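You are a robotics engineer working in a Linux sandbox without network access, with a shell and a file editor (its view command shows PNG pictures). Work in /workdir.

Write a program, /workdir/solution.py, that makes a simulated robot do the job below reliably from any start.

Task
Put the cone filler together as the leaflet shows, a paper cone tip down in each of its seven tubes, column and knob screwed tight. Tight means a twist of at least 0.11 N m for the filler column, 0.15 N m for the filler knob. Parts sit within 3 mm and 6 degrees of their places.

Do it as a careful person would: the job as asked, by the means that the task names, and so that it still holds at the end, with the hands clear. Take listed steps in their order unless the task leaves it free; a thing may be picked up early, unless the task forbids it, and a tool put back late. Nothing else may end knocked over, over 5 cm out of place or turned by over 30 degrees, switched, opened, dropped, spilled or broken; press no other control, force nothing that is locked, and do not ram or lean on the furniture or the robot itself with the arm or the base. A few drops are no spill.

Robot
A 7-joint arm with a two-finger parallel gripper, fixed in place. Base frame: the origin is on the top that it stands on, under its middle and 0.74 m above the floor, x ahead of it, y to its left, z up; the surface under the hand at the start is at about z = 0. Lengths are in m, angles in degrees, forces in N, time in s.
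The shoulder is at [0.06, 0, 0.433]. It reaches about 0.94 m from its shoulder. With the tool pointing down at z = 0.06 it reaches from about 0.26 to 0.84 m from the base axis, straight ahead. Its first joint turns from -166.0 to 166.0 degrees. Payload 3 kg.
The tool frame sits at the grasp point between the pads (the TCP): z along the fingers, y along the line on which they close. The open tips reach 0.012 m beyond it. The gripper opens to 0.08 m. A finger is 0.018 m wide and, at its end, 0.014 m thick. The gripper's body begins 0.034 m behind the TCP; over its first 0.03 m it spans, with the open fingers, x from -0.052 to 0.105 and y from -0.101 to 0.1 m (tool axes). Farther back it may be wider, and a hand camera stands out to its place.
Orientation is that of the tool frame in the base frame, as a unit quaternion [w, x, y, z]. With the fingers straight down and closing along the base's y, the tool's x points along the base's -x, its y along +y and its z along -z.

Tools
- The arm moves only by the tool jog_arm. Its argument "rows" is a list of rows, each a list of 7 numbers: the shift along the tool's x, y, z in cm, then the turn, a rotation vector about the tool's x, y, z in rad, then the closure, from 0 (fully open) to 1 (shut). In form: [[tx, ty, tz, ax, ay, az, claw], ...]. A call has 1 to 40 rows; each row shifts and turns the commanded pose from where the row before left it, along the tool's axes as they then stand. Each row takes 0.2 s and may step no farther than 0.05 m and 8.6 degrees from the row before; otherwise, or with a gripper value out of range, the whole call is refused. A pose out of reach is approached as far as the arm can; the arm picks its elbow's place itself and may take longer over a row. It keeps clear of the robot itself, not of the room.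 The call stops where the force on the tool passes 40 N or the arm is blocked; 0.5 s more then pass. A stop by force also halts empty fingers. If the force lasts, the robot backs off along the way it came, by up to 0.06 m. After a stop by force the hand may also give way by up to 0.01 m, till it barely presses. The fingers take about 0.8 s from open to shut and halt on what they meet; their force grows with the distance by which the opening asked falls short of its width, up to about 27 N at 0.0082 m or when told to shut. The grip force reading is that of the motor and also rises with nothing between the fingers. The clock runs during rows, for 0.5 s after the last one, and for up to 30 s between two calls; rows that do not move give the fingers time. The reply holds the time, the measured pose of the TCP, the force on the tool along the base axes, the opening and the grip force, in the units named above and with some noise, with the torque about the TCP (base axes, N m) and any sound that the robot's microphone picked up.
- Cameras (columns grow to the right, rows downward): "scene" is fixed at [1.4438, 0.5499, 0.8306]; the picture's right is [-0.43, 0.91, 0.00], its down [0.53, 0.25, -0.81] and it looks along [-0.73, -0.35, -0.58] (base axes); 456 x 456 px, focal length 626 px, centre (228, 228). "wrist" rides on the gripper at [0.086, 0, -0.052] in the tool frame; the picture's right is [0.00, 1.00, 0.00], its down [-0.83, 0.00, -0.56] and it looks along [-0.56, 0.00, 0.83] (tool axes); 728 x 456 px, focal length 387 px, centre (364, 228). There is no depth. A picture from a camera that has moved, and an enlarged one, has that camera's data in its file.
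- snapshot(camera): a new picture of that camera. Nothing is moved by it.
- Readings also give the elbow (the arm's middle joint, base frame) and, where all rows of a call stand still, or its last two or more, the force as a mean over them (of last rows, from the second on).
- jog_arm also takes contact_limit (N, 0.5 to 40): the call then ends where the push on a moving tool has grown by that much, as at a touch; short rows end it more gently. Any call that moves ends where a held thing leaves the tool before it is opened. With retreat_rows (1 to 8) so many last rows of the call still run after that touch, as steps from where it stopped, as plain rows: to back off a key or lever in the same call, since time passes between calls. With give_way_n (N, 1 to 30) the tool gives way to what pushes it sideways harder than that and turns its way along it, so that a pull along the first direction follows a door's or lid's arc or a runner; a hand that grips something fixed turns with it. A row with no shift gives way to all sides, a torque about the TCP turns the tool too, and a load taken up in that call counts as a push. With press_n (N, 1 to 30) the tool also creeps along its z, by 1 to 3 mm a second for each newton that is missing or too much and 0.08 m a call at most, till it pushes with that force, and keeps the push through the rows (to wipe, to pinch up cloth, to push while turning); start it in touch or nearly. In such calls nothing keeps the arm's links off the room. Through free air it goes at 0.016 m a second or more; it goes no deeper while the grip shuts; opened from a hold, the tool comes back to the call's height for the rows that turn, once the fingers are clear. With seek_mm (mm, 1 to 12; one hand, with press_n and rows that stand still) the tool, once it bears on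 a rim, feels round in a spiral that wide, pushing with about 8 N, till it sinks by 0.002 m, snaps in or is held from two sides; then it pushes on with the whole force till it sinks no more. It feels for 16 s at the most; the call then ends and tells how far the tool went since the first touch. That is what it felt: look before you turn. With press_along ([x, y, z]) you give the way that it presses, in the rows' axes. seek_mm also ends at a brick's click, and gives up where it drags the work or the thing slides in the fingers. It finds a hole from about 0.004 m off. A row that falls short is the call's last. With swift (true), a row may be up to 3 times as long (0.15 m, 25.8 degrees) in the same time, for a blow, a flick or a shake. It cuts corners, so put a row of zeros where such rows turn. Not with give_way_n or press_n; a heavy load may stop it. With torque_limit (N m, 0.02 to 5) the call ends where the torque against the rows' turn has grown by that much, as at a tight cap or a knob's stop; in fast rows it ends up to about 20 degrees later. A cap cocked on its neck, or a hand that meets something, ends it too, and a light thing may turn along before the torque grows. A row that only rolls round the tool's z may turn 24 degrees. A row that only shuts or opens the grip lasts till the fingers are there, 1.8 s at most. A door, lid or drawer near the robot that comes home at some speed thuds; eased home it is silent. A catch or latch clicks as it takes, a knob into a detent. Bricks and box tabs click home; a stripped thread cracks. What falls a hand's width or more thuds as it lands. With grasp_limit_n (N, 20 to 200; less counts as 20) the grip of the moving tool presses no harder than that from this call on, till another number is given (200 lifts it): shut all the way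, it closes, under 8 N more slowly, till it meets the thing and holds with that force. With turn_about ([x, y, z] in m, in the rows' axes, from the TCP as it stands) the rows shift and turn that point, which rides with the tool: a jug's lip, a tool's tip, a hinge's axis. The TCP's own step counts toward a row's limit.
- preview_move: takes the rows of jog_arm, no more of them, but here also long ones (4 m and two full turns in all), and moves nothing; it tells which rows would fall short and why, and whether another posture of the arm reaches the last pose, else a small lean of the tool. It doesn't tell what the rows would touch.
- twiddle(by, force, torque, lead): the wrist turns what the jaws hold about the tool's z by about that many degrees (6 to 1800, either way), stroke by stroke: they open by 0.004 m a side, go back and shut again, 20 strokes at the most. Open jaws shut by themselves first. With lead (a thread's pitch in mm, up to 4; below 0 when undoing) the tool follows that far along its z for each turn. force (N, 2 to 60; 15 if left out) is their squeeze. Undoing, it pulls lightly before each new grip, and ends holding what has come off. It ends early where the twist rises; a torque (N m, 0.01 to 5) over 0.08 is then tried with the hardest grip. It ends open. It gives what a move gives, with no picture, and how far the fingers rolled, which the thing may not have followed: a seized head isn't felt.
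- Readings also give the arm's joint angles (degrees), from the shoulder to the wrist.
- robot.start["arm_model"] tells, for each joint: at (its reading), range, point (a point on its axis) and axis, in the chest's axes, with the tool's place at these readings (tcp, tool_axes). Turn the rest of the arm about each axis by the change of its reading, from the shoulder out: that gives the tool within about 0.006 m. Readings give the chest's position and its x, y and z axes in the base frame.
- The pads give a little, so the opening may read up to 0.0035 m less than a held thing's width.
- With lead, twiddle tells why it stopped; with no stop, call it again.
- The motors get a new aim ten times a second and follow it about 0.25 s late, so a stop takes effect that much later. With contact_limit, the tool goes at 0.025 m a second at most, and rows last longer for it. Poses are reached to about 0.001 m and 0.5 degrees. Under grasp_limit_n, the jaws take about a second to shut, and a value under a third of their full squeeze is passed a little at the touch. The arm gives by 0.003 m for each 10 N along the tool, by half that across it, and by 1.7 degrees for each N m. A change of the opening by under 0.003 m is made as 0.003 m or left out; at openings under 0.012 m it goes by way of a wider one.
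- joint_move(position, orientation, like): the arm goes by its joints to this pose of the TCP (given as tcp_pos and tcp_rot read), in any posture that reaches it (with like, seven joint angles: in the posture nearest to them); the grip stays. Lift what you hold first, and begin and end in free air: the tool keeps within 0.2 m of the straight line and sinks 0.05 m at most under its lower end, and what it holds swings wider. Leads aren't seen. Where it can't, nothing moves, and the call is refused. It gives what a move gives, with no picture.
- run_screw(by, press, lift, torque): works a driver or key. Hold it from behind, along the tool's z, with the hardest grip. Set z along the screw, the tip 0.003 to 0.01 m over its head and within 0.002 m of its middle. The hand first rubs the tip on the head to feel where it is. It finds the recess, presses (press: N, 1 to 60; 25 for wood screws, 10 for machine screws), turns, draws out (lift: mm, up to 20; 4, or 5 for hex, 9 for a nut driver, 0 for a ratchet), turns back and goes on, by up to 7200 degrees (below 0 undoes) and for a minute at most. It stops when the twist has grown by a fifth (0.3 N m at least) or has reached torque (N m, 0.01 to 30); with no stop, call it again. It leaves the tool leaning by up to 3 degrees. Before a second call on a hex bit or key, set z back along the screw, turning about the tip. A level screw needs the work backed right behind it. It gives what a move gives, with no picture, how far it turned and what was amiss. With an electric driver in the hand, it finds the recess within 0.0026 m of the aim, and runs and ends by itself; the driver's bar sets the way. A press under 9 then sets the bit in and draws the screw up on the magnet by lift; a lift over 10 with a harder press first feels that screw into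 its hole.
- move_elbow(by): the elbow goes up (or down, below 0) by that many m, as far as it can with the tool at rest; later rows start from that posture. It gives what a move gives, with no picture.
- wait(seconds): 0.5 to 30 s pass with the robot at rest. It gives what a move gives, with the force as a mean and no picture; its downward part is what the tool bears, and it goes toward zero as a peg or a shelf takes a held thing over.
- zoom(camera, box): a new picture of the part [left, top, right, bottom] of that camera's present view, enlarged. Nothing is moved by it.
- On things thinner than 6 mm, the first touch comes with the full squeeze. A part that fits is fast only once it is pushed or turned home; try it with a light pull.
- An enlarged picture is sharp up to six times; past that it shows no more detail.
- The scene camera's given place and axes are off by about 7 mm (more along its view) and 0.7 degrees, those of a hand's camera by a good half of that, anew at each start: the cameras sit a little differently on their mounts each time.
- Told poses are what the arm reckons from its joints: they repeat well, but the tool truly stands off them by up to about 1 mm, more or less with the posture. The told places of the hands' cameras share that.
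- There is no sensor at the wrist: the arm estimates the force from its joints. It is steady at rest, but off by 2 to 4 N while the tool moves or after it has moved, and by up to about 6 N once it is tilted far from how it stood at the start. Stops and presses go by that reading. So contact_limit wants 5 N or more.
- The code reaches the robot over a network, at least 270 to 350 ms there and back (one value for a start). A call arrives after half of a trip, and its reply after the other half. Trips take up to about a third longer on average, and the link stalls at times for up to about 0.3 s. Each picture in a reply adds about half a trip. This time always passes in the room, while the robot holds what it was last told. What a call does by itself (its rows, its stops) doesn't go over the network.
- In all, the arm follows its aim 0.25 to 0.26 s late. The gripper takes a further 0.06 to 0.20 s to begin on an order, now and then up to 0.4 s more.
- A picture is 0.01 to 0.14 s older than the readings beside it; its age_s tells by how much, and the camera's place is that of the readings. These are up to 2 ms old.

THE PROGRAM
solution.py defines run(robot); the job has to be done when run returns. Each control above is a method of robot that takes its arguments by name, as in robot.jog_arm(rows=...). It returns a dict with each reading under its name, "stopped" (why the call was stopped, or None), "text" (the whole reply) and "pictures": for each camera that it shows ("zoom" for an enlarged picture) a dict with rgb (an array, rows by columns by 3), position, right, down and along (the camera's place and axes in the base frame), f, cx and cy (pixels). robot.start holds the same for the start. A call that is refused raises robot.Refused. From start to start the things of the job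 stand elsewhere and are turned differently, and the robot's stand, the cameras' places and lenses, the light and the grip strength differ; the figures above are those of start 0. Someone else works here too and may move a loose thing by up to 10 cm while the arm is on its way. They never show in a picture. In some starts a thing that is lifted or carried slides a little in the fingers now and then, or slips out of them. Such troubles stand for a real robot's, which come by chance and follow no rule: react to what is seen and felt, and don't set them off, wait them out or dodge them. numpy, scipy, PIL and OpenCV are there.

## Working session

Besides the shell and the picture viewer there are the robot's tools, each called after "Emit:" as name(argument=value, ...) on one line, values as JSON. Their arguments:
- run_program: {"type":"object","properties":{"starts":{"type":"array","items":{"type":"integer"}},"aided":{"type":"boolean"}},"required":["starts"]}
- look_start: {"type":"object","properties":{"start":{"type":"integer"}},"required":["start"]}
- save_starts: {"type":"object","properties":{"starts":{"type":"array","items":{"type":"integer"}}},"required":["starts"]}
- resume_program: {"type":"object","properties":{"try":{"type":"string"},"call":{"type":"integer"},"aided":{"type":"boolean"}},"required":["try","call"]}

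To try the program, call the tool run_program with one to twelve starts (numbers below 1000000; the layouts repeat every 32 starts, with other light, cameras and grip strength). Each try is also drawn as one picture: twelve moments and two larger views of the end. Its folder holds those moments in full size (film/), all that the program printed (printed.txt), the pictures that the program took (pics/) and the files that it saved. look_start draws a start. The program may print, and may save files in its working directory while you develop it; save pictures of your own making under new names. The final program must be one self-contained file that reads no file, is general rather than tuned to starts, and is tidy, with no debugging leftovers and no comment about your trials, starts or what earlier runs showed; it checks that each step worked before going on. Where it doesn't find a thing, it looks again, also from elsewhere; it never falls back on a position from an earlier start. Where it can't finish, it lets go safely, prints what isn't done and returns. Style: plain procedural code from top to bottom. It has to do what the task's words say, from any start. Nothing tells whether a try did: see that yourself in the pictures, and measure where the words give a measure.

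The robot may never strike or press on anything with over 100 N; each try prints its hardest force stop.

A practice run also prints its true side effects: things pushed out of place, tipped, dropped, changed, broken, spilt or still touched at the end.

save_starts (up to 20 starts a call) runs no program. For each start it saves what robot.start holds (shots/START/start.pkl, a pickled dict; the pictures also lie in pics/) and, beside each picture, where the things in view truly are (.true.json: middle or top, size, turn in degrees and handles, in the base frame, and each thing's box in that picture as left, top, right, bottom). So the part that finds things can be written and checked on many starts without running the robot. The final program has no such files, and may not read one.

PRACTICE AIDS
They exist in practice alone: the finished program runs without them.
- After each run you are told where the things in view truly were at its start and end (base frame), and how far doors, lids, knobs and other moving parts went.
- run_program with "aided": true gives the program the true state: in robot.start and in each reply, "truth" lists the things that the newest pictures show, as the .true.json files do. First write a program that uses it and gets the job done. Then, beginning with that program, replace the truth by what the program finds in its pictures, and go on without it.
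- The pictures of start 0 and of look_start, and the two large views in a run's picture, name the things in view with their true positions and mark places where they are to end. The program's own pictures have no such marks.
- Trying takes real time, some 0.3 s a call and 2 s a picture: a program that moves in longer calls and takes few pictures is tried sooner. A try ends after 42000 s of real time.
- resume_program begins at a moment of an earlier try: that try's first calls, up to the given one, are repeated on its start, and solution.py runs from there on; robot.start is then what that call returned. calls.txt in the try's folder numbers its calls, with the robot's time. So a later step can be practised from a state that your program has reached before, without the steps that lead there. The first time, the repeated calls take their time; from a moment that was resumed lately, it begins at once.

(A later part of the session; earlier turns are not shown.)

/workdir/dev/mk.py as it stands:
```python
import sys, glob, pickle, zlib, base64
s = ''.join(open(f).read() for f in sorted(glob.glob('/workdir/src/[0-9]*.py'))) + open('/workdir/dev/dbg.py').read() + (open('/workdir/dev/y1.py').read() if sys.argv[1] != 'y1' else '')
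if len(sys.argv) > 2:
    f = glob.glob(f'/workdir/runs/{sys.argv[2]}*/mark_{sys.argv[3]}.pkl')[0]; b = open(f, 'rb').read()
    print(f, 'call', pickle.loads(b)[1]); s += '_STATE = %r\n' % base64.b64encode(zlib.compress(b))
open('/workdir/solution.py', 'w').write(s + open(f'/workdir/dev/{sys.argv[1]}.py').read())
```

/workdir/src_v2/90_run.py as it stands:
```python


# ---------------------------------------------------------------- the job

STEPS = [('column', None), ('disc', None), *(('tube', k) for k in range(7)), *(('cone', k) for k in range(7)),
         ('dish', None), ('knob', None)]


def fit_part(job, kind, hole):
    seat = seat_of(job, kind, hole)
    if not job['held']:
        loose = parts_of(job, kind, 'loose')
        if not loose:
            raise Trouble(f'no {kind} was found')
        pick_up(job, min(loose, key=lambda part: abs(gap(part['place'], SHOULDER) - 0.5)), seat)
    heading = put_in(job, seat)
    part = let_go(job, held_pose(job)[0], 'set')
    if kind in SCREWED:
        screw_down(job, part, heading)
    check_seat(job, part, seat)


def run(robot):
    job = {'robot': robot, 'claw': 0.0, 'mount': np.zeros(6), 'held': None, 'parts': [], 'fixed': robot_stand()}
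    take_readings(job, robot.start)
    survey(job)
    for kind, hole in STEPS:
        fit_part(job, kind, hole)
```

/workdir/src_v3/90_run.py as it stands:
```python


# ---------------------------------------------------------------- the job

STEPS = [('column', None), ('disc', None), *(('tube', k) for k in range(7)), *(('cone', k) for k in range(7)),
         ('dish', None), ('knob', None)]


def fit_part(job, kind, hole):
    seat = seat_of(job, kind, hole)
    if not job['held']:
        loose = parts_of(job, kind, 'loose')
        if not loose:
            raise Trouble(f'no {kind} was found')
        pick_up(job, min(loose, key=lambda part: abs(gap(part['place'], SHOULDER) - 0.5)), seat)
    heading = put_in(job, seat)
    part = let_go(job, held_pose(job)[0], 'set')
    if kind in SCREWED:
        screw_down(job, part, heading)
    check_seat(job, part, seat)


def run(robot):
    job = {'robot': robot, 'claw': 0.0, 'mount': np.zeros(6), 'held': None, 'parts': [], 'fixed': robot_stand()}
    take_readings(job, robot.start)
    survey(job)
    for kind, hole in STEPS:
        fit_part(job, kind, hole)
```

```bash
cd /workdir && cat src/60_survey.py src/70_work.py
```

```text
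# ---------------------------------------------------------------- finding things

# For each part: the colour that gives it away, at which height and over which radius, the share
# of that patch which must show it, and the height at which the part's foot starts out.
LOOKS = {'base': ('yellow', 0.022, 0.07, 0.5, 0.0), 'disc': ('black', 0.004, 0.06, 0.35, 0.0),
         'dish': ('green', 0.015, 0.06, 0.5, 0.0), 'knob': ('black', 0.02, 0.012, 0.5, 0.0),
         'column': ('yellow', 0.015, 0.028, 0.3, 0.01), 'tube': ('yellow', 0.022, 0.02, 0.2, 0.006),
         'cone': ('yellow', 0.022, 0.02, 0.2, 0.006)}
ON_BARE_TABLE = ('table', 0.0, 0.02, 0.3, 0.0)


def remount(view, mount):
    eye, axes = camera_pose(*view['tool'], mount)
    return {**view, 'eye': eye, 'axes': axes}


def solve_mount(views, base):
    """The hand camera's true seat, from views of the base taken all round the tool's axis."""
    def misses(numbers):
        mount = numbers[:6] * spread
        seen = [remount(view, mount) for view, _ in sights]
        return np.concatenate([(view['eye'] + view['axes'] @ local - [*numbers[6:], 0]) / local[2] * [500, 500, 300]
                               for view, (_, local) in zip(seen, sights)] + [numbers[:6]])

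    spread, mount = np.array([0.003] * 3 + [0.006] * 3), np.zeros(6)
    for reach in (0.02, 0.004):
        sights = []
        for view in (remount(view, mount) for view in views):
            score, place, _ = locate([view], OUTLINE['base'], base, reach, 0.005)
            if score > 0.55:
                sights.append((view, (place - view['eye']) @ view['axes']))
        if len(sights) < 6:
            return None
        fit = least_squares(misses, [0] * 6 + [*base[:2]], loss='soft_l1', f_scale=2)
        mount, base = fit.x[:6] * spread, np.array([*fit.x[6:], 0])
        if abs(fit.fun).max() > 12:
            return None
    return mount, base


def colour_mask(view, colour):
    """Where the picture shows the table, yellow (as the base and wood are), green or black."""
    r, g, b = np.moveaxis(cv2.GaussianBlur(view['rgb'], (0, 0), 1).astype(np.float32) + 4, -1, 0)
    light = np.percentile(view['rgb'].max(2), 70)
    table = (r > 1.12 * g) & (r - g > 1.15 * (g - b)) & (r > 0.25 * light)
    masks = {'table': table, 'green': g > 1.15 * r,
             'yellow': (b < 0.68 * g) & (g > 0.58 * r) & (g < 1.05 * r) & ~table,
             'black': (np.maximum(np.maximum(r, g), b) < 0.5 * light) & (r < 1.25 * g)}
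    return masks[colour].astype(np.float32)


def colour_share(views, colour, cells):
    """For each cell, the share of the views in which it shows this colour."""
    total, count = 0, 1e-6
    for view in views:
        pixels = project(view, cells)
        seen = inside(view, pixels)
        total, count = total + sample(colour_mask(view, colour), pixels) * seen, count + seen
    return total / count


def round_patch(radius, step):
    patch = (gap(grid(0, radius, step), 0) <= radius).astype(np.float32)
    return patch / patch.sum()


def spot(views, kind, middle, reach, count=1, looks=None):
    """The likeliest places of such parts, upright, about a middle: a list of score, place, frame."""
    colour, height, radius, least, foot = looks or LOOKS[kind]
    outline, cells = OUTLINE[kind], grid(flat(middle), reach, 0.004)
    share = cv2.filter2D(colour_share(views, colour, cells + UP * height), -1, round_patch(radius, 0.004))
    if foot:
        share *= cv2.filter2D(colour_share(views, 'table', cells), -1, round_patch(0.016, 0.004)) < 0.35
    places = (cells[share > least][:, None] + grid(UP * foot, 0.0013, 0.0013).reshape(-1, 3)).reshape(-1, 3)
    coarse = [shrink(view, middle, 0.001) for view in views]
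    scores, found = match(coarse, outline[~outline[:, 6:].any(1)][::2], places), []
    while len(found) < count + 3 and len(places):
        best = places[scores.argmax()]
        found.append(search(coarse, outline, grid(best, 0.002, 0.0007)))
        apart = gap(places, best) > 0.022
        places, scores = places[apart], scores[apart]
    if kind == 'cone':
        found = [entry for entry in found if search(views, OUTLINE['tube'], grid(entry[1], 0.003, 0.001))[0] < entry[0] - 0.1]
    return sorted(found, key=lambda entry: -entry[0])


def lying_pose(kind, middle, heading):
    """Place and frame of a part that lies on the table with its top toward a heading."""
    heights, radii = PROFILE[kind]
    frame = spin(heading) @ tip(90)
    return flat(middle) + UP * max(radii) - frame[:, 2] * heights[-1] / 2, frame


def middle_of(part):
    return part['place'] + part['frame'][:, 2] * BULK[part['kind']][-1][1] / 2


def hidden_patch(kind, heading, ray, step):
    """What a lying part hides of the level plane through its axis, seen along a ray, on a grid about its middle."""
    heights, radii = PROFILE[kind]
    size = round(0.08 / step)
    rings = [circle(z - heights[-1] / 2, r, 24)[:, :3] @ (spin(heading) @ tip(90)).T for z, r in zip(heights, radii)]
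    patch = np.zeros((8 * size + 4, 8 * size + 4), np.uint8)
    for points in map(np.vstack, zip(rings, rings[1:])):
        pixels = (points - np.outer(points[:, 2] / ray[2], ray))[:, 1::-1] / step * 4 + 4 * size + 2
        cv2.fillConvexPoly(patch, cv2.convexHull(pixels.astype(np.int32)), 255)
    return cv2.resize(patch, None, fx=0.25, fy=0.25, interpolation=cv2.INTER_AREA) / 255


def spot_lying(views, kind, middle, reach, step, headings, count=1):
    """Where such parts lie, by their shape with bare table on both sides: a list of score, place, frame.

    The foot of a tube or a cone is its darker end.
    """
    cells = grid(flat(middle) + UP * max(PROFILE[kind][1]), reach + 0.08, step)
    bare = colour_share(views, 'table', cells).astype(np.float32)
    merit, turned = np.full(bare.shape, -1.0), np.zeros(bare.shape)
    for heading in headings:
        on = np.mean([hidden_patch(kind, heading, view['eye'] - middle, step) for view in views], 0)
        beside = cv2.dilate(on, (round_patch(0.004, step) > 0).astype(np.uint8)) - on
        sides = [beside * (grid(0, 0.08, step) @ spin(heading)[:, 1] * side > 0) for side in (-1, 1)]
        left, right = (cv2.filter2D(bare, -1, side / side.sum() - on / on.sum()) for side in sides)
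        score = (np.minimum(left, right) + (left + right) / 2) / 2
        turned[score > merit], merit = heading, np.maximum(merit, score)
    merit[gap(cells, middle) > reach], found = -1, []
    for _ in range(count):
        k = np.unravel_index(merit.argmax(), merit.shape)
        poses = [lying_pose(kind, cells[k], turned[k] + flip) for flip in ((0,) if kind in SCREWED else (0, 180))]
        shades = [sum(sample(view['smooth'], project(view, place + frame[:, 2] * 0.006)[None, None]).sum() for view in views)
                  for place, frame in poses]
        found.append((merit[k], *poses[np.argmin(shades)]))
        merit[gap(cells, cells[k]) < 0.035] = -1
    return found


def pin_down(views, part, reach):
    """Finds a part within reach of where it was: score, place, frame."""
    if is_lying(part):
        headings = bearing(part['frame'][:, 2]) + np.linspace(-1, 1, 41) * (10 if part['kind'] in SLIM else 40)
        return spot_lying(views, part['kind'], middle_of(part), reach, 0.0007, headings)[0]
    return locate(views, OUTLINE[part['kind']], part['place'], reach, 2e-5)


def map_table(views, middle, parts):
    """Points on whatever else covers the table, and the roomiest bare spots on it.

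    Wood is as high as the racks; all else is taken to rise from its edge as steeply as the leaflet.
    """
    cells = grid(flat(middle), 0.6, 0.01)
    bare = ndimage.binary_opening(colour_share(views, 'table', cells) > 0.1, np.ones((3, 3)))
    if not bare.any():
        raise Trouble('the table was not made out')
    corners = cv2.convexHull(np.argwhere(bare)[:, ::-1].astype(np.int32))
    covered = (cv2.fillConvexPoly(np.zeros(bare.shape, np.uint8), corners, 1) > 0) & ~bare
    room = ndimage.distance_transform_edt(bare) * 0.01
    for place, radius, _ in (cylinder for part in parts if part['state'] != 'held' for cylinder in footprint(part) + holder(part)):
        covered &= gap(cells, place) > radius + 0.015
        room = np.minimum(room, gap(cells, place) - radius)
    heights = np.minimum(ndimage.distance_transform_edt(ndimage.binary_opening(covered, np.ones((3, 3)))) * 0.02, 0.26)
    heights = np.where(colour_share(views, 'yellow', cells + UP * HOLDER[1]) > 0.6, np.minimum(heights, HOLDER[1]), heights)
    merit, spots = np.minimum(room, 0.09) - np.maximum(abs(gap(cells, SHOULDER) - 0.5) - 0.14, 0) - gap(cells, middle) / 20, []
    for _ in range(6):
        spots.append(cells[np.unravel_index(merit.argmax(), merit.shape)])
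        merit[gap(cells, spots[-1]) < 0.04] = -1
    return (cells + heights[..., None] * UP)[heights > 0], spots


# ---------------------------------------------------------------- looking the table over
# A part is 'loose' where it was laid out, a 'stray' anywhere else, 'held', or 'set' in the filler.

STEPS = [('column', None), ('disc', None), *(('tube', k) for k in range(7)), *(('cone', k) for k in range(7)),
         ('dish', None), ('knob', None)]
COUNT = {'disc': 1, 'dish': 1, 'tube': 7, 'cone': 7, 'knob': 1, 'column': 1}
# Height of each part's foot in the finished filler, and of the mouth that it has to find.
SEAT = {'base': 0.0, 'column': BASE_TOP, 'disc': 0.062, 'tube': 0.01, 'cone': 0.0145, 'dish': 0.116, 'knob': 0.142}
MOUTH = {'column': 0.034, 'disc': 0.152, 'tube': 0.066, 'cone': 0.115, 'dish': 0.152, 'knob': 0.152}
# The least score of a part from afar, from close by, and in the filler.
LIKELY = {'disc': 0.6, 'dish': 0.55, 'tube': 0.42, 'cone': 0.42, 'knob': 0.7, 'column': 0.35}
SURE = {'disc': 0.5, 'dish': 0.5, 'tube': 0.45, 'cone': 0.55, 'knob': 0.7, 'column': 0.45}
IN_PLACE = {'disc': 0.6, 'dish': 0.55, 'tube': 0.5, 'cone': 0.77, 'knob': 0.6, 'column': 0.42}


def parts_of(job, kind, state):
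    return [part for part in job['parts'] if part['kind'] == kind and part['state'] == state]


def missing(job, kind):
    return COUNT[kind] - sum(part['kind'] == kind for part in job['parts'])


def is_set(job, kind, hole=None):
    return any(part['hole'] == hole for part in parts_of(job, kind, 'set'))


def seat_of(job, kind, hole):
    base = job['base']
    return base['place'] + UP * SEAT[kind] + (0 if hole is None else base['frame'] @ HOLES[hole])


def lifted(outline, height):
    return outline + np.r_[0, 0, height, np.zeros(6)]


def overviews(job, middle):
    """Views from high above that cover the table about a middle; other ones after each setback."""
    out, swing, views = unit(flat(middle - SHOULDER)), (0, 25, -25)[job['setbacks'] % 3], []
    for ahead, aside, heading, lean in ((0.2, 0.08, 0, 15), (0.02, -0.08, 0, 28), (0.02, 0.1, 180, 34), (-0.12, -0.05, 180, 18)):
        target = flat(middle) + ahead * out + aside * np.cross(UP, out)
        if any(travel(job, facing(target, bearing(out) + heading + angle, lean, 0.58), 0.33) for angle in (swing, 0)):
            views.append(past_held(job, look(job)))
    if not views:
        raise Trouble('the table could not be looked over')
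    return views


def closer_views(job, target, distance, enlarge=1.0, count=2):
    """Views of a target from well apart, as far as the arm can take them."""
    points, radial, views, taken = obstacles(job), bearing(target - SHOULDER), [], []
    stances = [facing(target, radial + heading, lean, distance) for heading in range(-180, 180, 20) for lean in (10, 20, 35)]
    costs = [crowding(s, 0.08, around(points, s[:3])) + s[4] / 6 for s in stances]
    for stance in (stances[k] for k in np.argsort(costs) if costs[k] < 25):
        if len(views) < count and all(abs(wrap(stance[3] - other)) > 50 for other in taken) and travel(job, stance):
            views.append(past_held(job, look(job, target, enlarge)))
            taken.append(stance[3])
    return views


def calibrate(job, base):
    """Circles over the base to learn how the hand camera sits; returns the views."""
    views, radial = [], bearing(base - SHOULDER)
    for height, enlarge, headings in ((0.125, 1.0, (180, 90, 0, -90)), (0.23, 1.7, (-90, 0, 90, 180))):
        for heading in headings:
            if travel(job, np.array([*base[:2], height, radial + heading, 0]), height if views else 0.28):
                views.append(look(job, base + UP * BASE_TOP, enlarge))
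    solved = solve_mount(views, base)
    if solved is None:
        raise Trouble('the hand camera could not be calibrated')
    job['mount'] = solved[0]
    return [remount(view, job['mount']) for view in views]


def find_base(job, views):
    """Finds the bare base and calibrates the hand camera on it; returns the close views."""
    found = sorted((entry for view in views for entry in spot([view], 'base', SHOULDER, 0.75)), key=lambda entry: -entry[0])
    if not found or found[0][0] < 0.5:
        raise Trouble('the base was not found')
    close = calibrate(job, found[0][1])
    _, place, frame = locate(close, OUTLINE['base'], found[0][1], 0.025)
    job['base'] = {'kind': 'base', 'place': place, 'frame': frame, 'state': 'set', 'hole': None}
    job['parts'] = [job['base']]
    return close


def follow_filler(job, views, guess):
    """Finds the filler near a guess and, if it has moved, moves its parts along."""
    base = job['base']
    outlines = [OUTLINE['base']] + [lifted(OUTLINE['disc'], SEAT['disc'])] * is_set(job, 'disc')
    if is_set(job, 'dish'):
        outlines = [OUTLINE['base'][:40], lifted(OUTLINE['dish'], SEAT['dish'])]
    elif len(parts_of(job, 'tube', 'set')) > 3:
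        outlines = [outline[:40] for outline in outlines] + [holes(MOUTH['cone'], 0.0097, 12)]
    score, place, frame = locate(views, np.vstack(outlines), guess, 0.006)
    angle = wrap(bearing(frame[:, 0]) - bearing(base['frame'][:, 0]), PITCH)
    log('filler', round(score, 2), mm(place - base['place']), round(angle, 1))
    if score < 0.25:
        raise Trouble('the filler was not found')
    if gap(place, base['place']) > 0.002 or abs(angle) > 4:
        base.update(place=flat(place) + UP * base['place'][2], frame=spin(angle) @ base['frame'])
        for part in (part for part in job['parts'] if part['state'] == 'set'):
            part['place'] = seat_of(job, part['kind'], part['hole'])


def review_filler(job, guess):
    """Looks what is in the filler: the tubes and cones until they are covered, and the part that is due."""
    views = closer_views(job, flat(guess) + UP * 0.08, 0.3, 1.5, 3)
    if len(views) < 2:
        raise Trouble('the filler could not be looked at')
    follow_filler(job, views, guess)
    if not job['covered']:
        job['parts'] = [part for part in job['parts'] if part['state'] != 'set' or part['hole'] is None]
    for k, (kind, hole) in enumerate(STEPS):
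        due = (is_set(job, 'tube', hole) if kind == 'cone' else is_set(job, 'disc') if kind == 'tube'
               else all(is_set(job, *step) for step in STEPS[:k]))
        if due and not is_set(job, kind, hole) and missing(job, kind):
            seat, coarse = seat_of(job, kind, hole), [shrink(view, guess + UP * 0.12, 0.0005) for view in views]
            places = np.array([grid(seat + UP * height, 0.003, 0.0005) for height in np.arange(-0.012, 0.045, 0.001)])
            score, place, frame = search(coarse, OUTLINE[kind][:28 if kind == 'cone' else None], places)
            log('review', kind, hole, round(score, 2), mm(place - seat))
            if score > IN_PLACE[kind] and place[2] > seat[2] - 0.005:
                seated = place[2] < seat[2] + 0.005 or kind in SCREWED
                job['parts'].append({'kind': kind, 'place': place, 'frame': frame, 'hole': hole,
                                     'state': 'set' if seated else 'stray'})


def is_apart(job, place):
    return all(gap(place, middle) > radius + 0.02 for part in job['parts'] if part['state'] != 'held'
               for middle, radius, _ in footprint(part))


def note_loose(job, views, kind, middle, reach, least):
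    """Lists anew those parts of a kind that stand about loose."""
    job['parts'] = [part for part in job['parts'] if part['kind'] != kind or part['state'] != 'loose']
    count = missing(job, kind)
    if count:
        found = spot(views, kind, middle, reach, count + (10 if kind == 'cone' else 3))
        found = [entry for entry in found if is_apart(job, entry[1])]
        log(kind, [round(float(e[0]), 2) for e in found], [mm(e[1]) for e in found[:count]])
        job['parts'] += [{'kind': kind, 'place': place, 'frame': frame, 'state': 'loose'}
                         for score, place, frame in found[:count] if score > least]


def note_strays(job, views, kind):
    """Looks for small parts that stand or lie on the bare table, and checks each from close by."""
    middle = job['base']['place']
    found = [entry for entry in spot(views, kind, middle, 0.5, 10, ON_BARE_TABLE)
             if all(gap(entry[1], part['place']) > 0.015 for part in job['parts'] if part['state'] != 'held')]
    found += spot_lying(views, kind, middle, 0.5, 0.002, np.arange(0, 360, 4), 5)
    for score, place, frame in sorted(found, key=lambda entry: -entry[0])[:5]:
        part = {'kind': kind, 'place': place, 'frame': frame, 'state': 'stray'}
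        known = any(gap(middle_of(part), middle_of(other)) < 0.008 + 0.02 * is_lying(part) for other in job['parts'] if other['state'] == 'stray')
        close = missing(job, kind) and score > 0.33 and not known and closer_views(job, middle_of(part), 0.28, 1.3)
        if close:
            sure, part['place'], part['frame'] = pin_down(close, part, 0.02)
            log('stray', kind, round(float(score), 2), round(float(sure), 2), mm(middle_of(part)), is_lying(part) and round(bearing(part['frame'][:, 2])))
            if sure > (0.6 if is_lying(part) else SURE[kind]):
                job['parts'].append(part)


def take_stock(job, views, more):
    """Lists the parts on the table and the clutter, with a closer look at the racks."""
    def chart():
        clutter, job['spots'] = map_table([*views, *more], job['base']['place'], job['parts'])
        job['fixed'] = np.vstack([clutter, robot_stand()])

    for kind in COUNT:
        note_loose(job, views, kind, job['base']['place'], 0.5, LIKELY[kind])
    chart()
    for kind in ('tube', 'cone'):
        places = np.array([part['place'] for part in parts_of(job, kind, 'loose')])
        if len(places):
            rack = places[gap(places, places[0]) < 0.14].mean(0)
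            close = closer_views(job, rack + UP * 0.07, 0.33)
            if close:
                note_loose(job, close, kind, rack, 0.16, LIKELY[kind] + 0.1)
    for kind in PROFILE:
        if missing(job, kind):
            note_strays(job, views, kind)
    chart()


def survey(job):
    """Finds the filler, what is in it, and all else."""
    picture = job['robot'].snapshot(camera='scene')['pictures']['scene']
    scene = make_view(picture, np.array(picture['position'], float), told_axes(picture))
    if job['base']:
        views, close = overviews(job, job['base']['place']), []
        coarse = [shrink(view, job['base']['place'], 0.002) for view in views]
        job['parts'] = [part for part in job['parts'] if part['state'] in ('set', 'held')]
        review_filler(job, search(coarse, OUTLINE['base'][:40], grid(job['base']['place'], 0.14, 0.002))[1])
    else:
        found = spot([scene], 'base', SHOULDER, 0.75)
        views = overviews(job, found[0][1] if found else job['place'])
        close = find_base(job, views)
        views = [remount(view, job['mount']) for view in views]
    take_stock(job, views, [*close, scene])
```

```bash
cd /workdir && cat src/75_pick.py src/80_place.py
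```

```text
# ---------------------------------------------------------------- picking up

# Height of the grip over the part's foot, the part's width there, and the opening on the way in.
GRIP = {'column': (0.0975, 0.014, 0.03), 'disc': (0.0185, 0.03, 0.045), 'tube': (0.1, 0.019, 0.028),
        'cone': (0.092, 0.0115, 0.022), 'dish': (0.0245, 0.03, 0.045), 'knob': (0.02, 0.031, 0.044)}
# Height of the part's foot when it is let go on the filler, and the opening that lets it go.
RELEASE = {'column': (0.028, 0.024), 'disc': (0.103, 0.04), 'tube': (0.016, 0.024),
           'cone': (0.045, 0.02), 'dish': (0.117, 0.04), 'knob': (0.15, 0.044)}
LEANS = (0, 7, 14, 21, 28, 35, -7, -14)
ENLARGE = {'disc': 1.0, 'dish': 1.0, 'column': 1.4, 'tube': 1.5, 'cone': 1.5, 'knob': 1.7}


def raised(stance, height):
    return stance + [0, 0, height, 0, 0]


def ranked_stances(points, place, opening, lean, headings=None, favourite=0):
    """Stances with the tool at a place, and their costs: the roomiest and easiest first."""
    radial, points = bearing(place - SHOULDER), around(points, place)
    headings = radial + np.arange(-180, 180, 12) if headings is None else headings
    stances = [np.array([*place, heading, lean]) for heading in headings]
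    costs = [crowding(s, opening, points) + abs(wrap(s[3] - radial - favourite)) / (30 if favourite else 180) for s in stances]
    return [(costs[k], stances[k]) for k in np.argsort(costs) if costs[k] < np.inf]


def seat_stances(job, part, seat, place, lean, headings=None):
    """Stances in which to let a part go at its seat. The column is in the way of those beside it only."""
    kind = part['kind']
    points = obstacles(job, [part] + ([] if kind in ('tube', 'cone') else parts_of(job, 'column', 'set')))
    return ranked_stances(points, place, RELEASE[kind][1], lean, headings, 100 if kind in SCREWED else 0)


def grip_stances(job, part, seat):
    """Ways to take a part, with a lean that also suits its seat on the filler: the best first."""
    kind, options = part['kind'], []
    height, _, opening = GRIP[kind]
    points = obstacles(job, [part])
    for lean in LEANS + ((42, 49) if kind in ('tube', 'cone') else ()):
        ends = seat_stances(job, part, seat, flat(seat) + UP * (RELEASE[kind][0] + height), lean)
        lift = 0 if kind in SLIM else 0.007 * np.sin(np.radians(abs(lean)))
        slant = max(lean / 12, -lean / 3) * (1 if kind in ('tube', 'cone') else 3)
        options += [(cost + ends[0][0] + slant + min(least_strain(raised(stance, 0.07)), 50), stance)
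                    for cost, stance in ranked_stances(points, part['place'] + UP * (height + lift), opening, lean)[:5] if ends]
    options.sort(key=lambda option: option[0])
    log('grips', [(round(float(c), 1), s[3:].round().tolist()) for c, s in options[:3]])
    return [stance for _, stance in options]


def moved_with(stance, before, after):
    """A stance at a part, once that is elsewhere. It turns along with a lying part."""
    angle = wrap(bearing(after['frame'][:, 2]) - bearing(before['frame'][:, 2])) if is_lying(before) else 0
    return np.array([*(after['place'] + spin(angle) @ (stance[:3] - before['place'])), stance[3] + angle, stance[4]])


def sight(job, part, reach, earlier=()):
    """Looks for a part close to where it was, with the help of earlier views; returns the view."""
    kind = part['kind']
    view = look(job) if is_lying(part) else look(job, part['place'] + UP * (GRIP[kind][0] * 0.8), ENLARGE[kind])
    score, place, frame = pin_down([view], part, reach)
    if earlier and not is_lying(part) and gap(place, part['place']) < 0.003:
        _, place, frame = refine([view, *earlier], OUTLINE[kind], place, frame, 2e-5)
    log('sight', kind, round(float(score), 2), mm(place - part['place']), mm(place))
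    if score < SURE[kind] - (0.15 if earlier else 0) or gap(place, part['place']) > 0.04:
        raise Trouble(f'the {kind} is not where it was')
    part['place'], part['frame'] = place, frame
    return view


def shut_on(job, kind):
    """Closes the jaws on a part: on paper as lightly as they can, else with all their force."""
    width = set_jaws(job, 0, grasp_limit_n=20 if kind == 'cone' else 200)
    if not max(-0.006, -GRIP[kind][1] / 2) < width - GRIP[kind][1] < 0.003:
        set_jaws(job, GRIP[kind][2])
        raise Trouble(f'the jaws missed the {kind}')


def pick_up(job, part, stances):
    """Takes a part in the first of these stances that the arm gets to; returns that stance."""
    kind, before = part['kind'], dict(part)
    set_jaws(job, GRIP[kind][2])
    planned = next((stance for stance in stances[:6] if travel(job, raised(stance, 0.07))), None)
    if planned is None:
        raise Trouble(f'the {kind} is out of reach')
    view = sight(job, part, 0.015)
    stance = raised(moved_with(planned, before, part), BULK[kind][-1][1] + 0.024 - GRIP[kind][0])
    move(job, stance[:3], tool_axes(stance))
    sight(job, part, 0.003, [view])
    stance = moved_with(planned, before, part)
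    if not any(move(job, stance[:3], tool_axes(stance), step=0.004, contact_limit=8) for _ in range(2)):
        raise Trouble(f'the hand met something on its way down to the {kind}')
    shut_on(job, kind)
    job['fixed'] = np.vstack([job['fixed'], *(pillar(*cylinder) for cylinder in holder(part))])
    part.update(state='held', knocked=is_lying(part), offset=job['axes'].T @ (part['place'] - job['place']) * [1, 0, 1],
                turn=job['axes'].T @ part['frame'])
    job['held'] = part
    move(job, job['aim'][0] + UP * 0.035, step=0.01)
    return stance


def hand_view(view, kind):
    """A view given in the tool's frame, where a held part stands still. Slim parts show in front of the fingers."""
    place, axes = view['tool']
    fingers = [] if kind in SLIM else [(cloud - place) @ axes for cloud in view['blind']]
    return make_view(view, (view['eye'] - place) @ axes, axes.T @ view['axes'], fingers)


def lean_in_hand(frame):
    """The hand's lean at which a part with this frame in the hand is upright."""
    return np.degrees(np.arctan2(frame[0, 2], -frame[2, 2]))


def likeliest_hold(views, held):
    """Tries how the held part may have slid or pivoted; returns the offset and turn that suit the views best.

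    A part that slid looks much like one that pivoted, which it seldom does unless it met something.
    """
    coarse, whole = [shrink(view, np.zeros(3), 0.0005) for view in views], HELD_OUTLINE[held['kind']]
    outline = whole[~whole[:, 6:].any(1)]
    best = (match(coarse, outline, held['offset'], held['turn'])[0] + 0.1, held['offset'], held['turn'])
    hangs = held['kind'] in ('tube', 'cone') and not held['knocked']
    sideways = [0.0] if hangs else np.arange(-0.008, 0.0081, 0.001)
    aside, along = (a.ravel() for a in np.meshgrid(sideways, np.arange(-0.02, 0.04, 0.0005)))
    for pitch in [0.0] if hangs else np.arange(-24, 24.1, 0.75):
        frame = tip(pitch) @ held['turn']
        offsets = tip(pitch) @ held['offset'] + np.outer(aside, np.cross([0, 1, 0], frame[:, 2])) - np.outer(along, frame[:, 2])
        doubt = abs(aside) * 10 + abs(pitch) * 0.003 + (0 if held['knocked'] else 0.12 * (abs(pitch) > 1) + 0.06 * (along < -0.002))
        scores = match(coarse, outline, offsets, frame) - doubt
        if scores.max() > best[0] and lean_in_hand(frame) < 52:
            best = (scores.max(), offsets[scores.argmax()], frame)
    return search(coarse, whole, *best[1:])[1:]


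def fit_hold(views, kind, offset, frame):
    """Fits a near guess of the held part's offset and turn to the views: score, offset, turn."""
    def pose(v):
        return v[:3] + turn(v[3:6]) @ offset, turn(v[3:6]) @ frame @ spin(v[6])

    spread = [0.0003, 0.0003, 0.0005] + ([0.002] * 3 if kind == 'knob' else [0.005, 0.008, 0.005]) + [3]
    numbers, _ = fit_edges(lambda v: [(view, HELD_OUTLINE[kind], *pose(v)) for view in views], np.zeros(7), spread)
    return match([shrink(view, np.zeros(3), 0.0005) for view in views], HELD_OUTLINE[kind], *pose(numbers))[0], *pose(numbers)


def check_hold(job):
    """Looks how the part lies in the fingers, twice if it seems to have moved; returns the view past it."""
    held, view = job['held'], look(job)
    views = [hand_view(view, held['kind'])]
    offset, frame = likeliest_hold(views, held)
    if np.linalg.norm(offset - held['offset']) > 0.0025:
        rise(job, 0.04)
        view = look(job)
        views.append(hand_view(view, held['kind']))
        offset, frame = likeliest_hold(views, held)
    score, offset, frame = fit_hold(views, held['kind'], offset, frame)
    log('held', held['kind'], len(views), 'score %.2f' % score, 'moved', mm(offset - held['offset']), 'turned', np.degrees(Rotation.from_matrix(frame @ held['turn'].T).as_rotvec()).round(1), 'offset', mm(offset), 'SLID' * int(np.linalg.norm(offset - held['offset']) > 0.0025))
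    held.update(offset=offset, turn=frame, knocked=False)
    return past_held(job, view)


# ---------------------------------------------------------------- putting in

# The twist that the screws are given, and the least that they then have to stand.
TWIST = {'column': (0.16, 0.125), 'knob': (0.22, 0.17)}
LEAD = 0.00125


def holding(job, foot, heading):
    """The tool's pose that has the held part upright with its foot at a place."""
    axes = tool_axes([0, 0, 0, heading, lean_in_hand(job['held']['turn'])])
    axes = turn(np.cross(axes @ job['held']['turn'][:, 2], UP)) @ axes
    return foot - axes @ job['held']['offset'], axes


def lined_up(job, frame):
    """The headings at which the held part's holes lie over those of a frame."""
    axes = holding(job, np.zeros(3), 0)[1]
    return bearing(frame[:, 0]) - bearing(axes @ job['held']['turn'][:, 0]) + np.arange(7) * PITCH


def carry(job, seat, height, frame=None):
    """Brings the held part upright to a height over a seat; returns the hand's heading."""
    part = job['held']
    place = flat(seat) + UP * holding(job, UP * RELEASE[part['kind']][0], 0)[0][2]
    options = seat_stances(job, part, seat, place, lean_in_hand(job['held']['turn']), None if frame is None else lined_up(job, frame))
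    log('ends', [(round(float(c), 1), s[3:].round().tolist()) for c, s in options[:3]])
    for _, stance in options[:4]:
        if travel(job, stance_of(*holding(job, flat(seat) + UP * height, stance[3]))):
            return stance[3]
    raise Trouble(f"the {part['kind']} could not be brought to the filler")


def steer(job, foot, heading, step=0.003):
    """Takes the held part's foot to a place, aiming off by as much as the arm lags sideways."""
    lag = flat(held_pose(job, job['aim'])[0] - held_pose(job)[0])
    return move(job, *holding(job, foot + lag, heading), step=step, contact_limit=6)


def lower(job, foot, heading, step=0.003):
    """Lowers the held part until its foot is at a place or it meets something twice; tells whether it got there."""
    if not steer(job, foot, heading, step):
        rise(job, 0.002)
        steer(job, foot, heading, step)
    log('lowered', mm(held_pose(job)[0] - foot))
    return held_pose(job)[0][2] < foot[2] + 0.002


def feel_in(job):
    """Feels round with the held part for the hole under it."""
    take_readings(job, job['robot'].jog_arm(rows=[[0] * 6 + [job['claw']]] * 3, press_n=7, seek_mm=4,
                                            press_along=(job['axes'].T @ -UP).tolist()))


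def sink(job, foot, heading, step=0.003):
    """Lowers the held part into a hole, and feels for it if it meets the rim; tells whether it went in."""
    arrived = lower(job, foot, heading, step)
    if arrived or job['held']['kind'] == 'cone':
        return arrived
    feel_in(job)
    reached = held_pose(job)[0]
    log('FELT', mm(reached - foot))
    return reached[2] < foot[2] + 0.002 or lower(job, flat(reached) + UP * foot[2], heading, step)


def find_mouth(job, view, kind, seat):
    """Where this view puts the way in to a seat, and the seat itself."""
    base = job['base']
    if kind in ('disc', 'dish'):
        outline = np.vstack([OUTLINE['base'][:40], lifted(OUTLINE['disc'][:40], SEAT['disc'])][:1 + (kind == 'dish')])
        shown = inside(view, trace(view, outline, base['place'][None], LEVEL)[0]).mean()
        score = search([shrink(view, seat, 0.001)], outline, grid(base['place'], 0.002, 0.0005))[0] * 0.6 / np.clip(shown, 0.01, 0.6)
        log('filler seen', round(shown, 2), round(score, 2))
        if shown > 0.1 and score < 0.3:
            raise Trouble('the filler is not where it was')
        return flat(seat), flat(seat)
    mark = {'column': 'base', 'tube': 'disc', 'cone': 'tube', 'knob': 'dish'}[kind]
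    guess = flat(seat if kind == 'cone' else base['place']) + UP * SEAT[mark]
    if lean_in_hand(job['held']['turn']) < -35:
        return flat(seat), flat(seat)
    score, place, frame = locate([view], OUTLINE[mark], guess, 0.005, 0.0007)
    log('mouth', mark, round(score, 2), mm(place - guess), round(wrap(bearing(frame[:, 0]) - bearing(base['frame'][:, 0]), PITCH), 1))
    if score < 0.3:
        raise Trouble('the filler is not where it was')
    seat = flat(seat + place - guess)
    mouths = flat(place) + HOLES @ frame.T
    return mouths[gap(mouths, seat).argmin()] if kind == 'tube' else seat, seat


def set_on_thread(job, axis, heading):
    """Lowers the held column or knob onto its stud and starts its thread; tells whether it went on.

    The thread pulls the part true with a jerk as it takes, so the hand is centred first.
    """
    kind = job['held']['kind']
    lower(job, axis + UP * SEAT[kind], heading, 0.002)
    if kind == 'knob' or held_pose(job)[0][2] > RELEASE[kind][0] + 0.0025:
        feel_in(job)
    foot = held_pose(job)[0]
    log('FOOT', mm(foot - axis))
    if not -0.005 < foot[2] - RELEASE[kind][0] < 0.0025 or (kind == 'column' and gap(foot, axis) > 0.002):
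        return False
    for _ in range(3):
        steer(job, foot if kind == 'knob' else axis + UP * foot[2], heading)
    log('settled', mm(held_pose(job)[0] - axis))
    down = job['axes'].T @ -UP
    rows = [[*(down * 0.004), *(down * 0.07), job['claw']]] * 20
    take_readings(job, job['robot'].jog_arm(rows=np.array(rows).tolist(), turn_about=job['held']['offset'].tolist()))
    return True


def set_in(job, mouth, seat, heading):
    """Lowers the held part through a mouth to where it is let go; tells whether it got there."""
    kind = job['held']['kind']
    for height in (0.008, 0.003):
        steer(job, mouth + UP * (MOUTH[kind] + height), heading, 0.01)
    if kind in SCREWED:
        return set_on_thread(job, mouth, heading)
    if not sink(job, mouth + UP * (MOUTH[kind] - 0.01), heading):
        return False
    if kind == 'tube':
        lower(job, seat + UP * (BASE_TOP + 0.005), heading, 0.005)
    return sink(job, (seat if kind in SLIM else flat(held_pose(job)[0])) + UP * RELEASE[kind][0], heading, 0.004)


def put_in(job, seat):
    """Brings the held part to its seat and sets it in; returns the hand's heading."""
    part, kind = job['held'], job['held']['kind']
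    frame = job['base']['frame'] if kind in ('disc', 'dish') else None
    for _ in range(4):
        offset, heading = part['offset'], carry(job, seat, 0.175, frame)
        for height in {'column': (0.08, 0.047), 'tube': (0.14, 0.08), 'cone': (0.135,)}.get(kind, (0.175,)):
            if height < 0.175 and not lower(job, flat(seat) + UP * height, heading, 0.01):
                part['knocked'] = True
                rise(job, 0.02)
            mouth, seat = find_mouth(job, check_hold(job), kind, seat)
            if np.linalg.norm(part['offset'] - offset) > 0.004:
                break
        else:
            if frame is not None:
                heading += min(wrap(lined_up(job, frame) - heading), key=abs)
            if set_in(job, mouth, seat, heading):
                return heading
            log('NOT IN')
            part['knocked'] = True
            rise(job, MOUTH[kind] + 0.015 - held_pose(job)[0][2])
    raise Trouble(f'the {kind} would not go in')


def let_go(job, state, opening):
    part = job['held']
    part['place'], part['frame'] = held_pose(job)
    part['state'], job['held'] = state, None
    set_jaws(job, opening)
    return part


def stands_twist(job, twist):
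    """Takes hold and turns on; tells whether the twist rose that high."""
    opening = job['reply']['gripper_width']
    set_jaws(job, 0)
    reply = job['robot'].jog_arm(rows=[[0, 0, 0, 0, 0, 0.035, 1]] * 25, torque_limit=twist)
    take_readings(job, reply)
    set_jaws(job, opening)
    return 'torque' in str(reply['stopped']) or 'twist' in str(reply['stopped'])


def unwind(job, place, heading):
    """Turns the open hand back, against the sense of screwing in, and brings it down to a place."""
    now = stance_of(*job['aim'])[3]
    for share in (0.5, 1.0):
        move(job, place + UP * 0.002, tool_axes([0, 0, 0, now + share * ((heading - now + 60) % 360 - 60), 0]))
    move(job, place, contact_limit=8)


def screw_down(job, part, heading):
    """Turns a part that stands on its thread until it is tight."""
    kind, foot = part['kind'], part['place'].copy()
    wanted, least = TWIST[kind]
    unwind(job, foot + UP * GRIP[kind][0], heading)
    for _ in range(7):
        to_go = (foot[2] - SEAT[kind]) / LEAD * 360
        reply = job['robot'].twiddle(by=float(np.clip(to_go + 200, 450, 900)), force=60, torque=wanted, lead=LEAD * 1000)
        take_readings(job, reply)
        job['claw'] = 1 - reply['gripper_width'] / 0.08
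        foot[2] = max(SEAT[kind], foot[2] - reply['fingers rolled'] / 360 * LEAD)
        unwind(job, foot + UP * GRIP[kind][0], heading)
        if (reply['stopped'] or foot[2] == SEAT[kind]) and stands_twist(job, least):
            job['tight'].add(kind)
            return
    raise Trouble(f'the {kind} did not come tight')


def check_seat(job, part, seat):
    """Draws the hand up and looks whether the part sits in its seat."""
    kind = part['kind']
    rise(job, 0.05 if kind in SLIM else 0.07)
    view = look(job, seat + UP * BULK[kind][-1][1] * 0.9, ENLARGE[kind])
    outline = OUTLINE[kind][:28] if kind == 'cone' else OUTLINE[kind]
    score, place, frame = locate([view], outline, seat, 0.004, 0.0003 if kind == 'cone' else 0.002)
    log('SEATED', kind, round(score, 2), mm(place - seat), round(wrap(bearing(frame[:, 0]) - bearing(job['base']['frame'][:, 0]), PITCH), 1))
    if score < IN_PLACE[kind] or abs(place - seat).max() > (0.003 if kind == 'cone' else 0.004):
        lose(job, part, 'does not seem to sit right')
    part['place'] = seat
    if kind == 'column':
        score, place, frame = locate([look(job)], OUTLINE['base'], job['base']['place'], 0.005)
        log('base', round(score, 2), mm(place - job['base']['place']), round(wrap(bearing(frame[:, 0]) - bearing(job['base']['frame'][:, 0]), PITCH), 1))
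        job['base'].update(place=place, frame=frame)
```

```bash
cd /workdir && cat src/85_stray.py src/90_run.py dev/dbg.py; python3 dev/mk.py y1
```

```text
# ---------------------------------------------------------------- setting down and taking up again

# How far from its foot a lying part is taken to raise it, and the most that the hand can lean at the knob.
TOP_GRIP = {'column': 0.083, 'tube': 0.094, 'cone': 0.094, 'knob': 0.0185}
KNOB_LEANS = (-22, 42)


def cheapest(options, limit=200):
    """The stances of a list of costs and stances, the best first, without those that would hit something."""
    log('cheapest', [(round(float(c), 1), s.round(2).tolist()) for c, s in sorted(options, key=lambda option: option[0])[:2]])
    return [stance for cost, stance in sorted(options, key=lambda option: option[0]) if cost < limit]


def set_down(job):
    """Stands the held part on the table: a slim one on a free spot, any other where it was."""
    part, points = job['held'], obstacles(job)
    kind, height = part['kind'], holding(job, np.zeros(3), 0)[0][2]
    options = [option for spot in (job['spots'] if kind in SLIM else [flat(part['place'])])
               for option in ranked_stances(points, spot + UP * height, GRIP[kind][2], lean_in_hand(part['turn']))[:2]]
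    for stance in cheapest(options)[:6]:
        if travel(job, stance_of(*holding(job, flat(stance[:3]) + UP * 0.06, stance[3]))):
            check_hold(job)
            for height, step in ((0.008, 0.01), (0.0005, 0.002)):
                steer(job, flat(stance[:3]) + UP * height, stance[3], step)
            let_go(job, 'stray', GRIP[kind][2])
            stand_up(part)
            rise(job, 0.05)
            return
    raise Trouble(f'no place was found to set the {kind} down')


def stand_up(part):
    """Notes that a part which was let go has settled upright on the table."""
    part.update(place=flat(middle_of(part)), frame=spin(bearing(part['frame'][:, 0])))


def lay_down(job, options):
    """Lets the held part go in the best of these stances."""
    kind = job['held']['kind']
    for stance in cheapest(options)[:6]:
        if travel(job, raised(stance, 0.04)):
            move(job, stance[:3] + UP * 0.0005, step=0.004, contact_limit=8)
            let_go(job, 'stray', GRIP[kind][2] + 0.01)
            rise(job, 0.04)
            return
    raise Trouble(f'no place was found to lay the {kind}')


def grips_across(points, part, alongs, postures):
    """Costs and stances that take a lying part this far from its foot, with the fingers just clear of the table."""
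    options, points = [], around(points, part['place'])
    for along, (flip, lean) in itertools.product(alongs, postures):
        height = 0.0015 + 0.012 * np.cos(np.radians(lean)) + 0.009 * abs(np.sin(np.radians(lean)))
        stance = np.array([*(part['place'] + part['frame'][:, 2] * along)[:2], height, bearing(part['frame'][:, 2]) + flip, lean])
        options.append((crowding(stance, GRIP[part['kind']][2], points) + min(least_strain(raised(stance, 0.07)), 50), stance))
    return options


def grips_to_raise(points, part):
    """Grips near the top of a lying part, leaning so far that the hand can then bring it upright."""
    postures = [(0, 30), (0, 35), (0, 40)] if part['kind'] in SLIM else [(0, KNOB_LEANS[1]), (180, KNOB_LEANS[0])]
    return grips_across(points, part, [TOP_GRIP[part['kind']]], postures)


def lay_elsewhere(job, part):
    """Takes a lying part wherever there is room for it, and lays it where and how it is easier to raise."""
    kind, points, options = part['kind'], obstacles(job, [part]), []
    alongs = [0.055, 0.07, 0.085] if kind in SLIM else [TOP_GRIP[kind]]
    stance = pick_up(job, part, cheapest(grips_across(points, part, alongs, itertools.product((0, 180), (0, 15, 30, -15)))))
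    for spot, heading in itertools.product(job['spots'], range(0, 360, 30)):
        place, frame = lying_pose(kind, spot, heading)
        laid, near = {**part, 'place': place, 'frame': frame}, around(points, spot)
        end = moved_with(stance, part, laid)
        room = min(gap(near, middle).min(initial=1.0) - radius for middle, radius, _ in footprint(laid))
        cost = min(cost for cost, _ in grips_to_raise(near, laid)) + crowding(end, 0.04, near) + 50 * np.exp(-room / 0.01)
        options.append((cost, end))
    lay_down(job, options)


def raise_part(job, part):
    """Takes up a lying part. A cone stays in the hand; a tube or the column is stood up, the knob tipped onto its foot."""
    if not cheapest(grips_to_raise(obstacles(job, [part]), part), 30):
        lay_elsewhere(job, part)
    points = obstacles(job, [part])
    stance = pick_up(job, part, cheapest(grips_to_raise(points, part)))
    if part['kind'] == 'knob':
        lean = sum(KNOB_LEANS) - stance[4]
        lay_down(job, [option for spot in job['spots'] for option in ranked_stances(points, spot + UP * 0.023, 0.054, lean)[:2]])
        stand_up(part)
    elif part['kind'] != 'cone':
        set_down(job)


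def fetch(job, kind, seat):
    """Gets a part into the hand, strays first."""
    free = parts_of(job, kind, 'stray') or parts_of(job, kind, 'loose')
    if not free:
        raise Trouble(f'no {kind} was found')
    part = min(free, key=lambda part: abs(gap(part['place'], SHOULDER) - 0.5))
    if is_lying(part):
        raise_part(job, part)
    if not job['held']:
        pick_up(job, part, grip_stances(job, part, seat))


# ---------------------------------------------------------------- the job

PATIENCE = 12


def fit_part(job, kind, hole):
    seat = seat_of(job, kind, hole)
    if job['held'] and job['held']['kind'] != kind:
        set_down(job)
    if not job['held']:
        fetch(job, kind, seat)
    heading = put_in(job, seat)
    part = let_go(job, 'set', RELEASE[kind][1])
    part['hole'] = hole
    if kind in SCREWED:
        screw_down(job, part, heading)
    check_seat(job, part, seat)


def retighten(job, part):
    """Goes back to a column or knob that is on its thread but not tight."""
    kind, seat = part['kind'], seat_of(job, part['kind'], None)
    set_jaws(job, RELEASE[kind][1])
    for _, stance in seat_stances(job, part, seat, part['place'] + UP * GRIP[kind][0], 0)[:4]:
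        if travel(job, raised(stance, 0.06)):
            screw_down(job, part, stance[3])
            check_seat(job, part, seat)
            return
    raise Trouble(f'the {kind} is out of reach')


def assemble(job):
    """Does, in order, those steps that are still open. Tubes and cones are looked over before the dish hides them."""
    for k, (kind, hole) in enumerate(STEPS):
        if kind == 'dish' and not job['covered']:
            review_filler(job, job['base']['place'])
            job['covered'] = all(is_set(job, *step) for step in STEPS[:k])
            if not job['covered']:
                raise Trouble('a tube or a cone is missing from the filler')
        if not is_set(job, kind, hole):
            fit_part(job, kind, hole)
        elif kind in SCREWED and kind not in job['tight']:
            retighten(job, parts_of(job, kind, 'set')[0])


def recover(job):
    """Readies the hand to look round. A part stays in it, unless it is large or was in it at the last setback too."""
    held = job['held']
    if not held:
        set_jaws(job, max(0.024, job['reply']['gripper_width']))
    elif held['kind'] in ('disc', 'dish') or held is job['kept']:
        set_down(job)
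    job['kept'] = job['held']


def withdraw(job):
    """Lets go of what is still in the hand, as low as it can, and takes the hand clear."""
    if job['held']:
        with contextlib.suppress(Trouble):
            set_down(job)
    if job['held']:
        job['held'] = None
        move(job, flat(job['aim'][0]) + UP * 0.02, step=0.01, contact_limit=6)
    set_jaws(job, max(0.03, job['reply']['gripper_width']))
    for stance in way_up(stance_of(*job['aim']), 0.3)[1:]:
        move(job, stance[:3])


def run(robot):
    job = {'robot': robot, 'claw': 0.0, 'mount': np.zeros(6), 'fixed': robot_stand(), 'spots': [], 'base': None, 'parts': [],
           'held': None, 'kept': None, 'tight': set(), 'covered': False}
    take_readings(job, robot.start)
    for job['setbacks'] in range(PATIENCE):
        try:
            recover(job)
            survey(job)
            assemble(job)
            break
        except (Trouble, robot.Refused) as trouble:
            print(f'Setback: {trouble}')
    withdraw(job)
    undone = [kind if hole is None else f'{kind} {hole + 1}' for kind, hole in STEPS
              if not is_set(job, kind, hole) or (kind in SCREWED and kind not in job['tight'])]
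    print('Not done: ' + ', '.join(undone) if undone else 'The cone filler is put together.')


import pickle as _pk, time as _time, base64 as _b64, zlib as _zl
_N = [0]; _CALLS = [0]; _T0 = _time.process_time()
np.set_printoptions(precision=4, suppress=True, linewidth=200)
def log(*a):
    with open('log.txt', 'a') as f: print(*a, file=f)
def keep(view, name, **more):
    d = {k: view[k] for k in ('rgb', 'eye', 'axes', 'f', 'cx', 'cy', 'tool', 'blind') if k in view}
    d.update(more)
    _pk.dump(d, open('%03d_%s.pkl' % (_N[0], name), 'wb')); _N[0] += 1
def mm(v): return np.round(np.asarray(v) * 1000, 1).tolist()
class _Counted:
    def __init__(s, r): s.last = ''; s.truth = None; s._r = r; s.start = r.start; s.Refused = r.Refused
    def __getattr__(s, n):
        f = getattr(s._r, n)
        def g(**k):
            try: r = f(**k)
            except s._r.Refused as e:
                log('  REFUSED', n, str(e)[:150]); raise
            _CALLS[0] += 1; s.last = n
            if r.get('pictures'): s.truth = r.get('truth')
            if n in ('twiddle',) or k.get('seek_mm') or 'ound' in r['text'] or 'heard' in r['text']: log('  TEXT', n, ' | '.join(l for l in r['text'].split('\n') if l.split(':')[0] not in ('clock','tcp_pos','tcp_rot','contact_force','moment','gripper_width','finger_force','joint angles','elbow','chest position','chest axes')))
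            return r
        return g
def mark(job, name):
    d = {k: v for k, v in job.items() if k != 'robot'}
    d['reply'] = {k: v for k, v in d['reply'].items() if k != 'pictures'}
    _pk.dump((d, _CALLS[0], {k: job['robot'].start['pictures']['wrist'][k] for k in ('f', 'cx', 'cy')}), open('mark_%s.pkl' % name, 'wb')); log('MARK', name, _CALLS[0], 'cpu %.0f' % (_time.process_time() - _T0))
def restore(robot):
    job, _CALLS[0], lens = _pk.loads(_zl.decompress(_b64.b64decode(_STATE)))
    job['robot'] = _Counted(robot); job['robot'].start = {'pictures': {'wrist': lens}}
    for k, v in dict(spots=[], kept=None, covered=False, setbacks=0, tight={p['kind'] for p in job['parts'] if p['state'] == 'set'}).items(): job.setdefault(k, v)
    for p in job['parts']:
        if p['state'] == 'set' and 'hole' not in p:
            p['hole'] = None if p['kind'] not in ('tube', 'cone') else int(np.argmin([gap(p['place'], seat_of(job, 'tube', k)) for k in range(7)]))
    return job
_take = take_readings
def take_readings(job, reply, aim=None):
    r = reply
    try: ok = _take(job, reply, aim)
    except Trouble:
        log('  #%d LOST t%.0f' % (_CALLS[0], r['clock']), mm(job['place']), r['gripper_width'], r['stopped']); raise
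    log('  #%d %s t%.0f' % (_CALLS[0], getattr(job['robot'], 'last', '')[:4], r['clock']), np.round(stance_of(job['place'], job['axes']) * [1000, 1000, 1000, 1, 1], 1).tolist(), 'q', np.round(r['joint angles']).astype(int).tolist(), 'F', r['contact_force'], 'M', r['moment'], 'w', r['gripper_width'], r['finger_force'], '' if ok else 'NOT', r['stopped'] or '')
    return ok
_look = look
def look(job, *a, **k):
    v = _look(job, *a, **k); log('  look', _N[0]); tr = job['robot'].truth; keep(v, 'look', parts=job.get('parts'), mount=job['mount'], truth=tr)
    if tr and job['held']:
        th = tr['things'] if isinstance(tr, dict) else tr
        foot, frame = held_pose(job); mid = foot + frame[:, 2] * BULK[job['held']['kind']][-1][1] / 2
        t = min(th, key=lambda t: np.linalg.norm(np.array(t.get('centre', [9, 9, 9])) - mid))
        d = (np.array(t['centre']) - mid)
        log('  true', t['name'], mm(job['axes'].T @ d), 'tilt', t.get('tilt'), 'OFF' * int(np.linalg.norm(d) > 0.0028))
    return v
```

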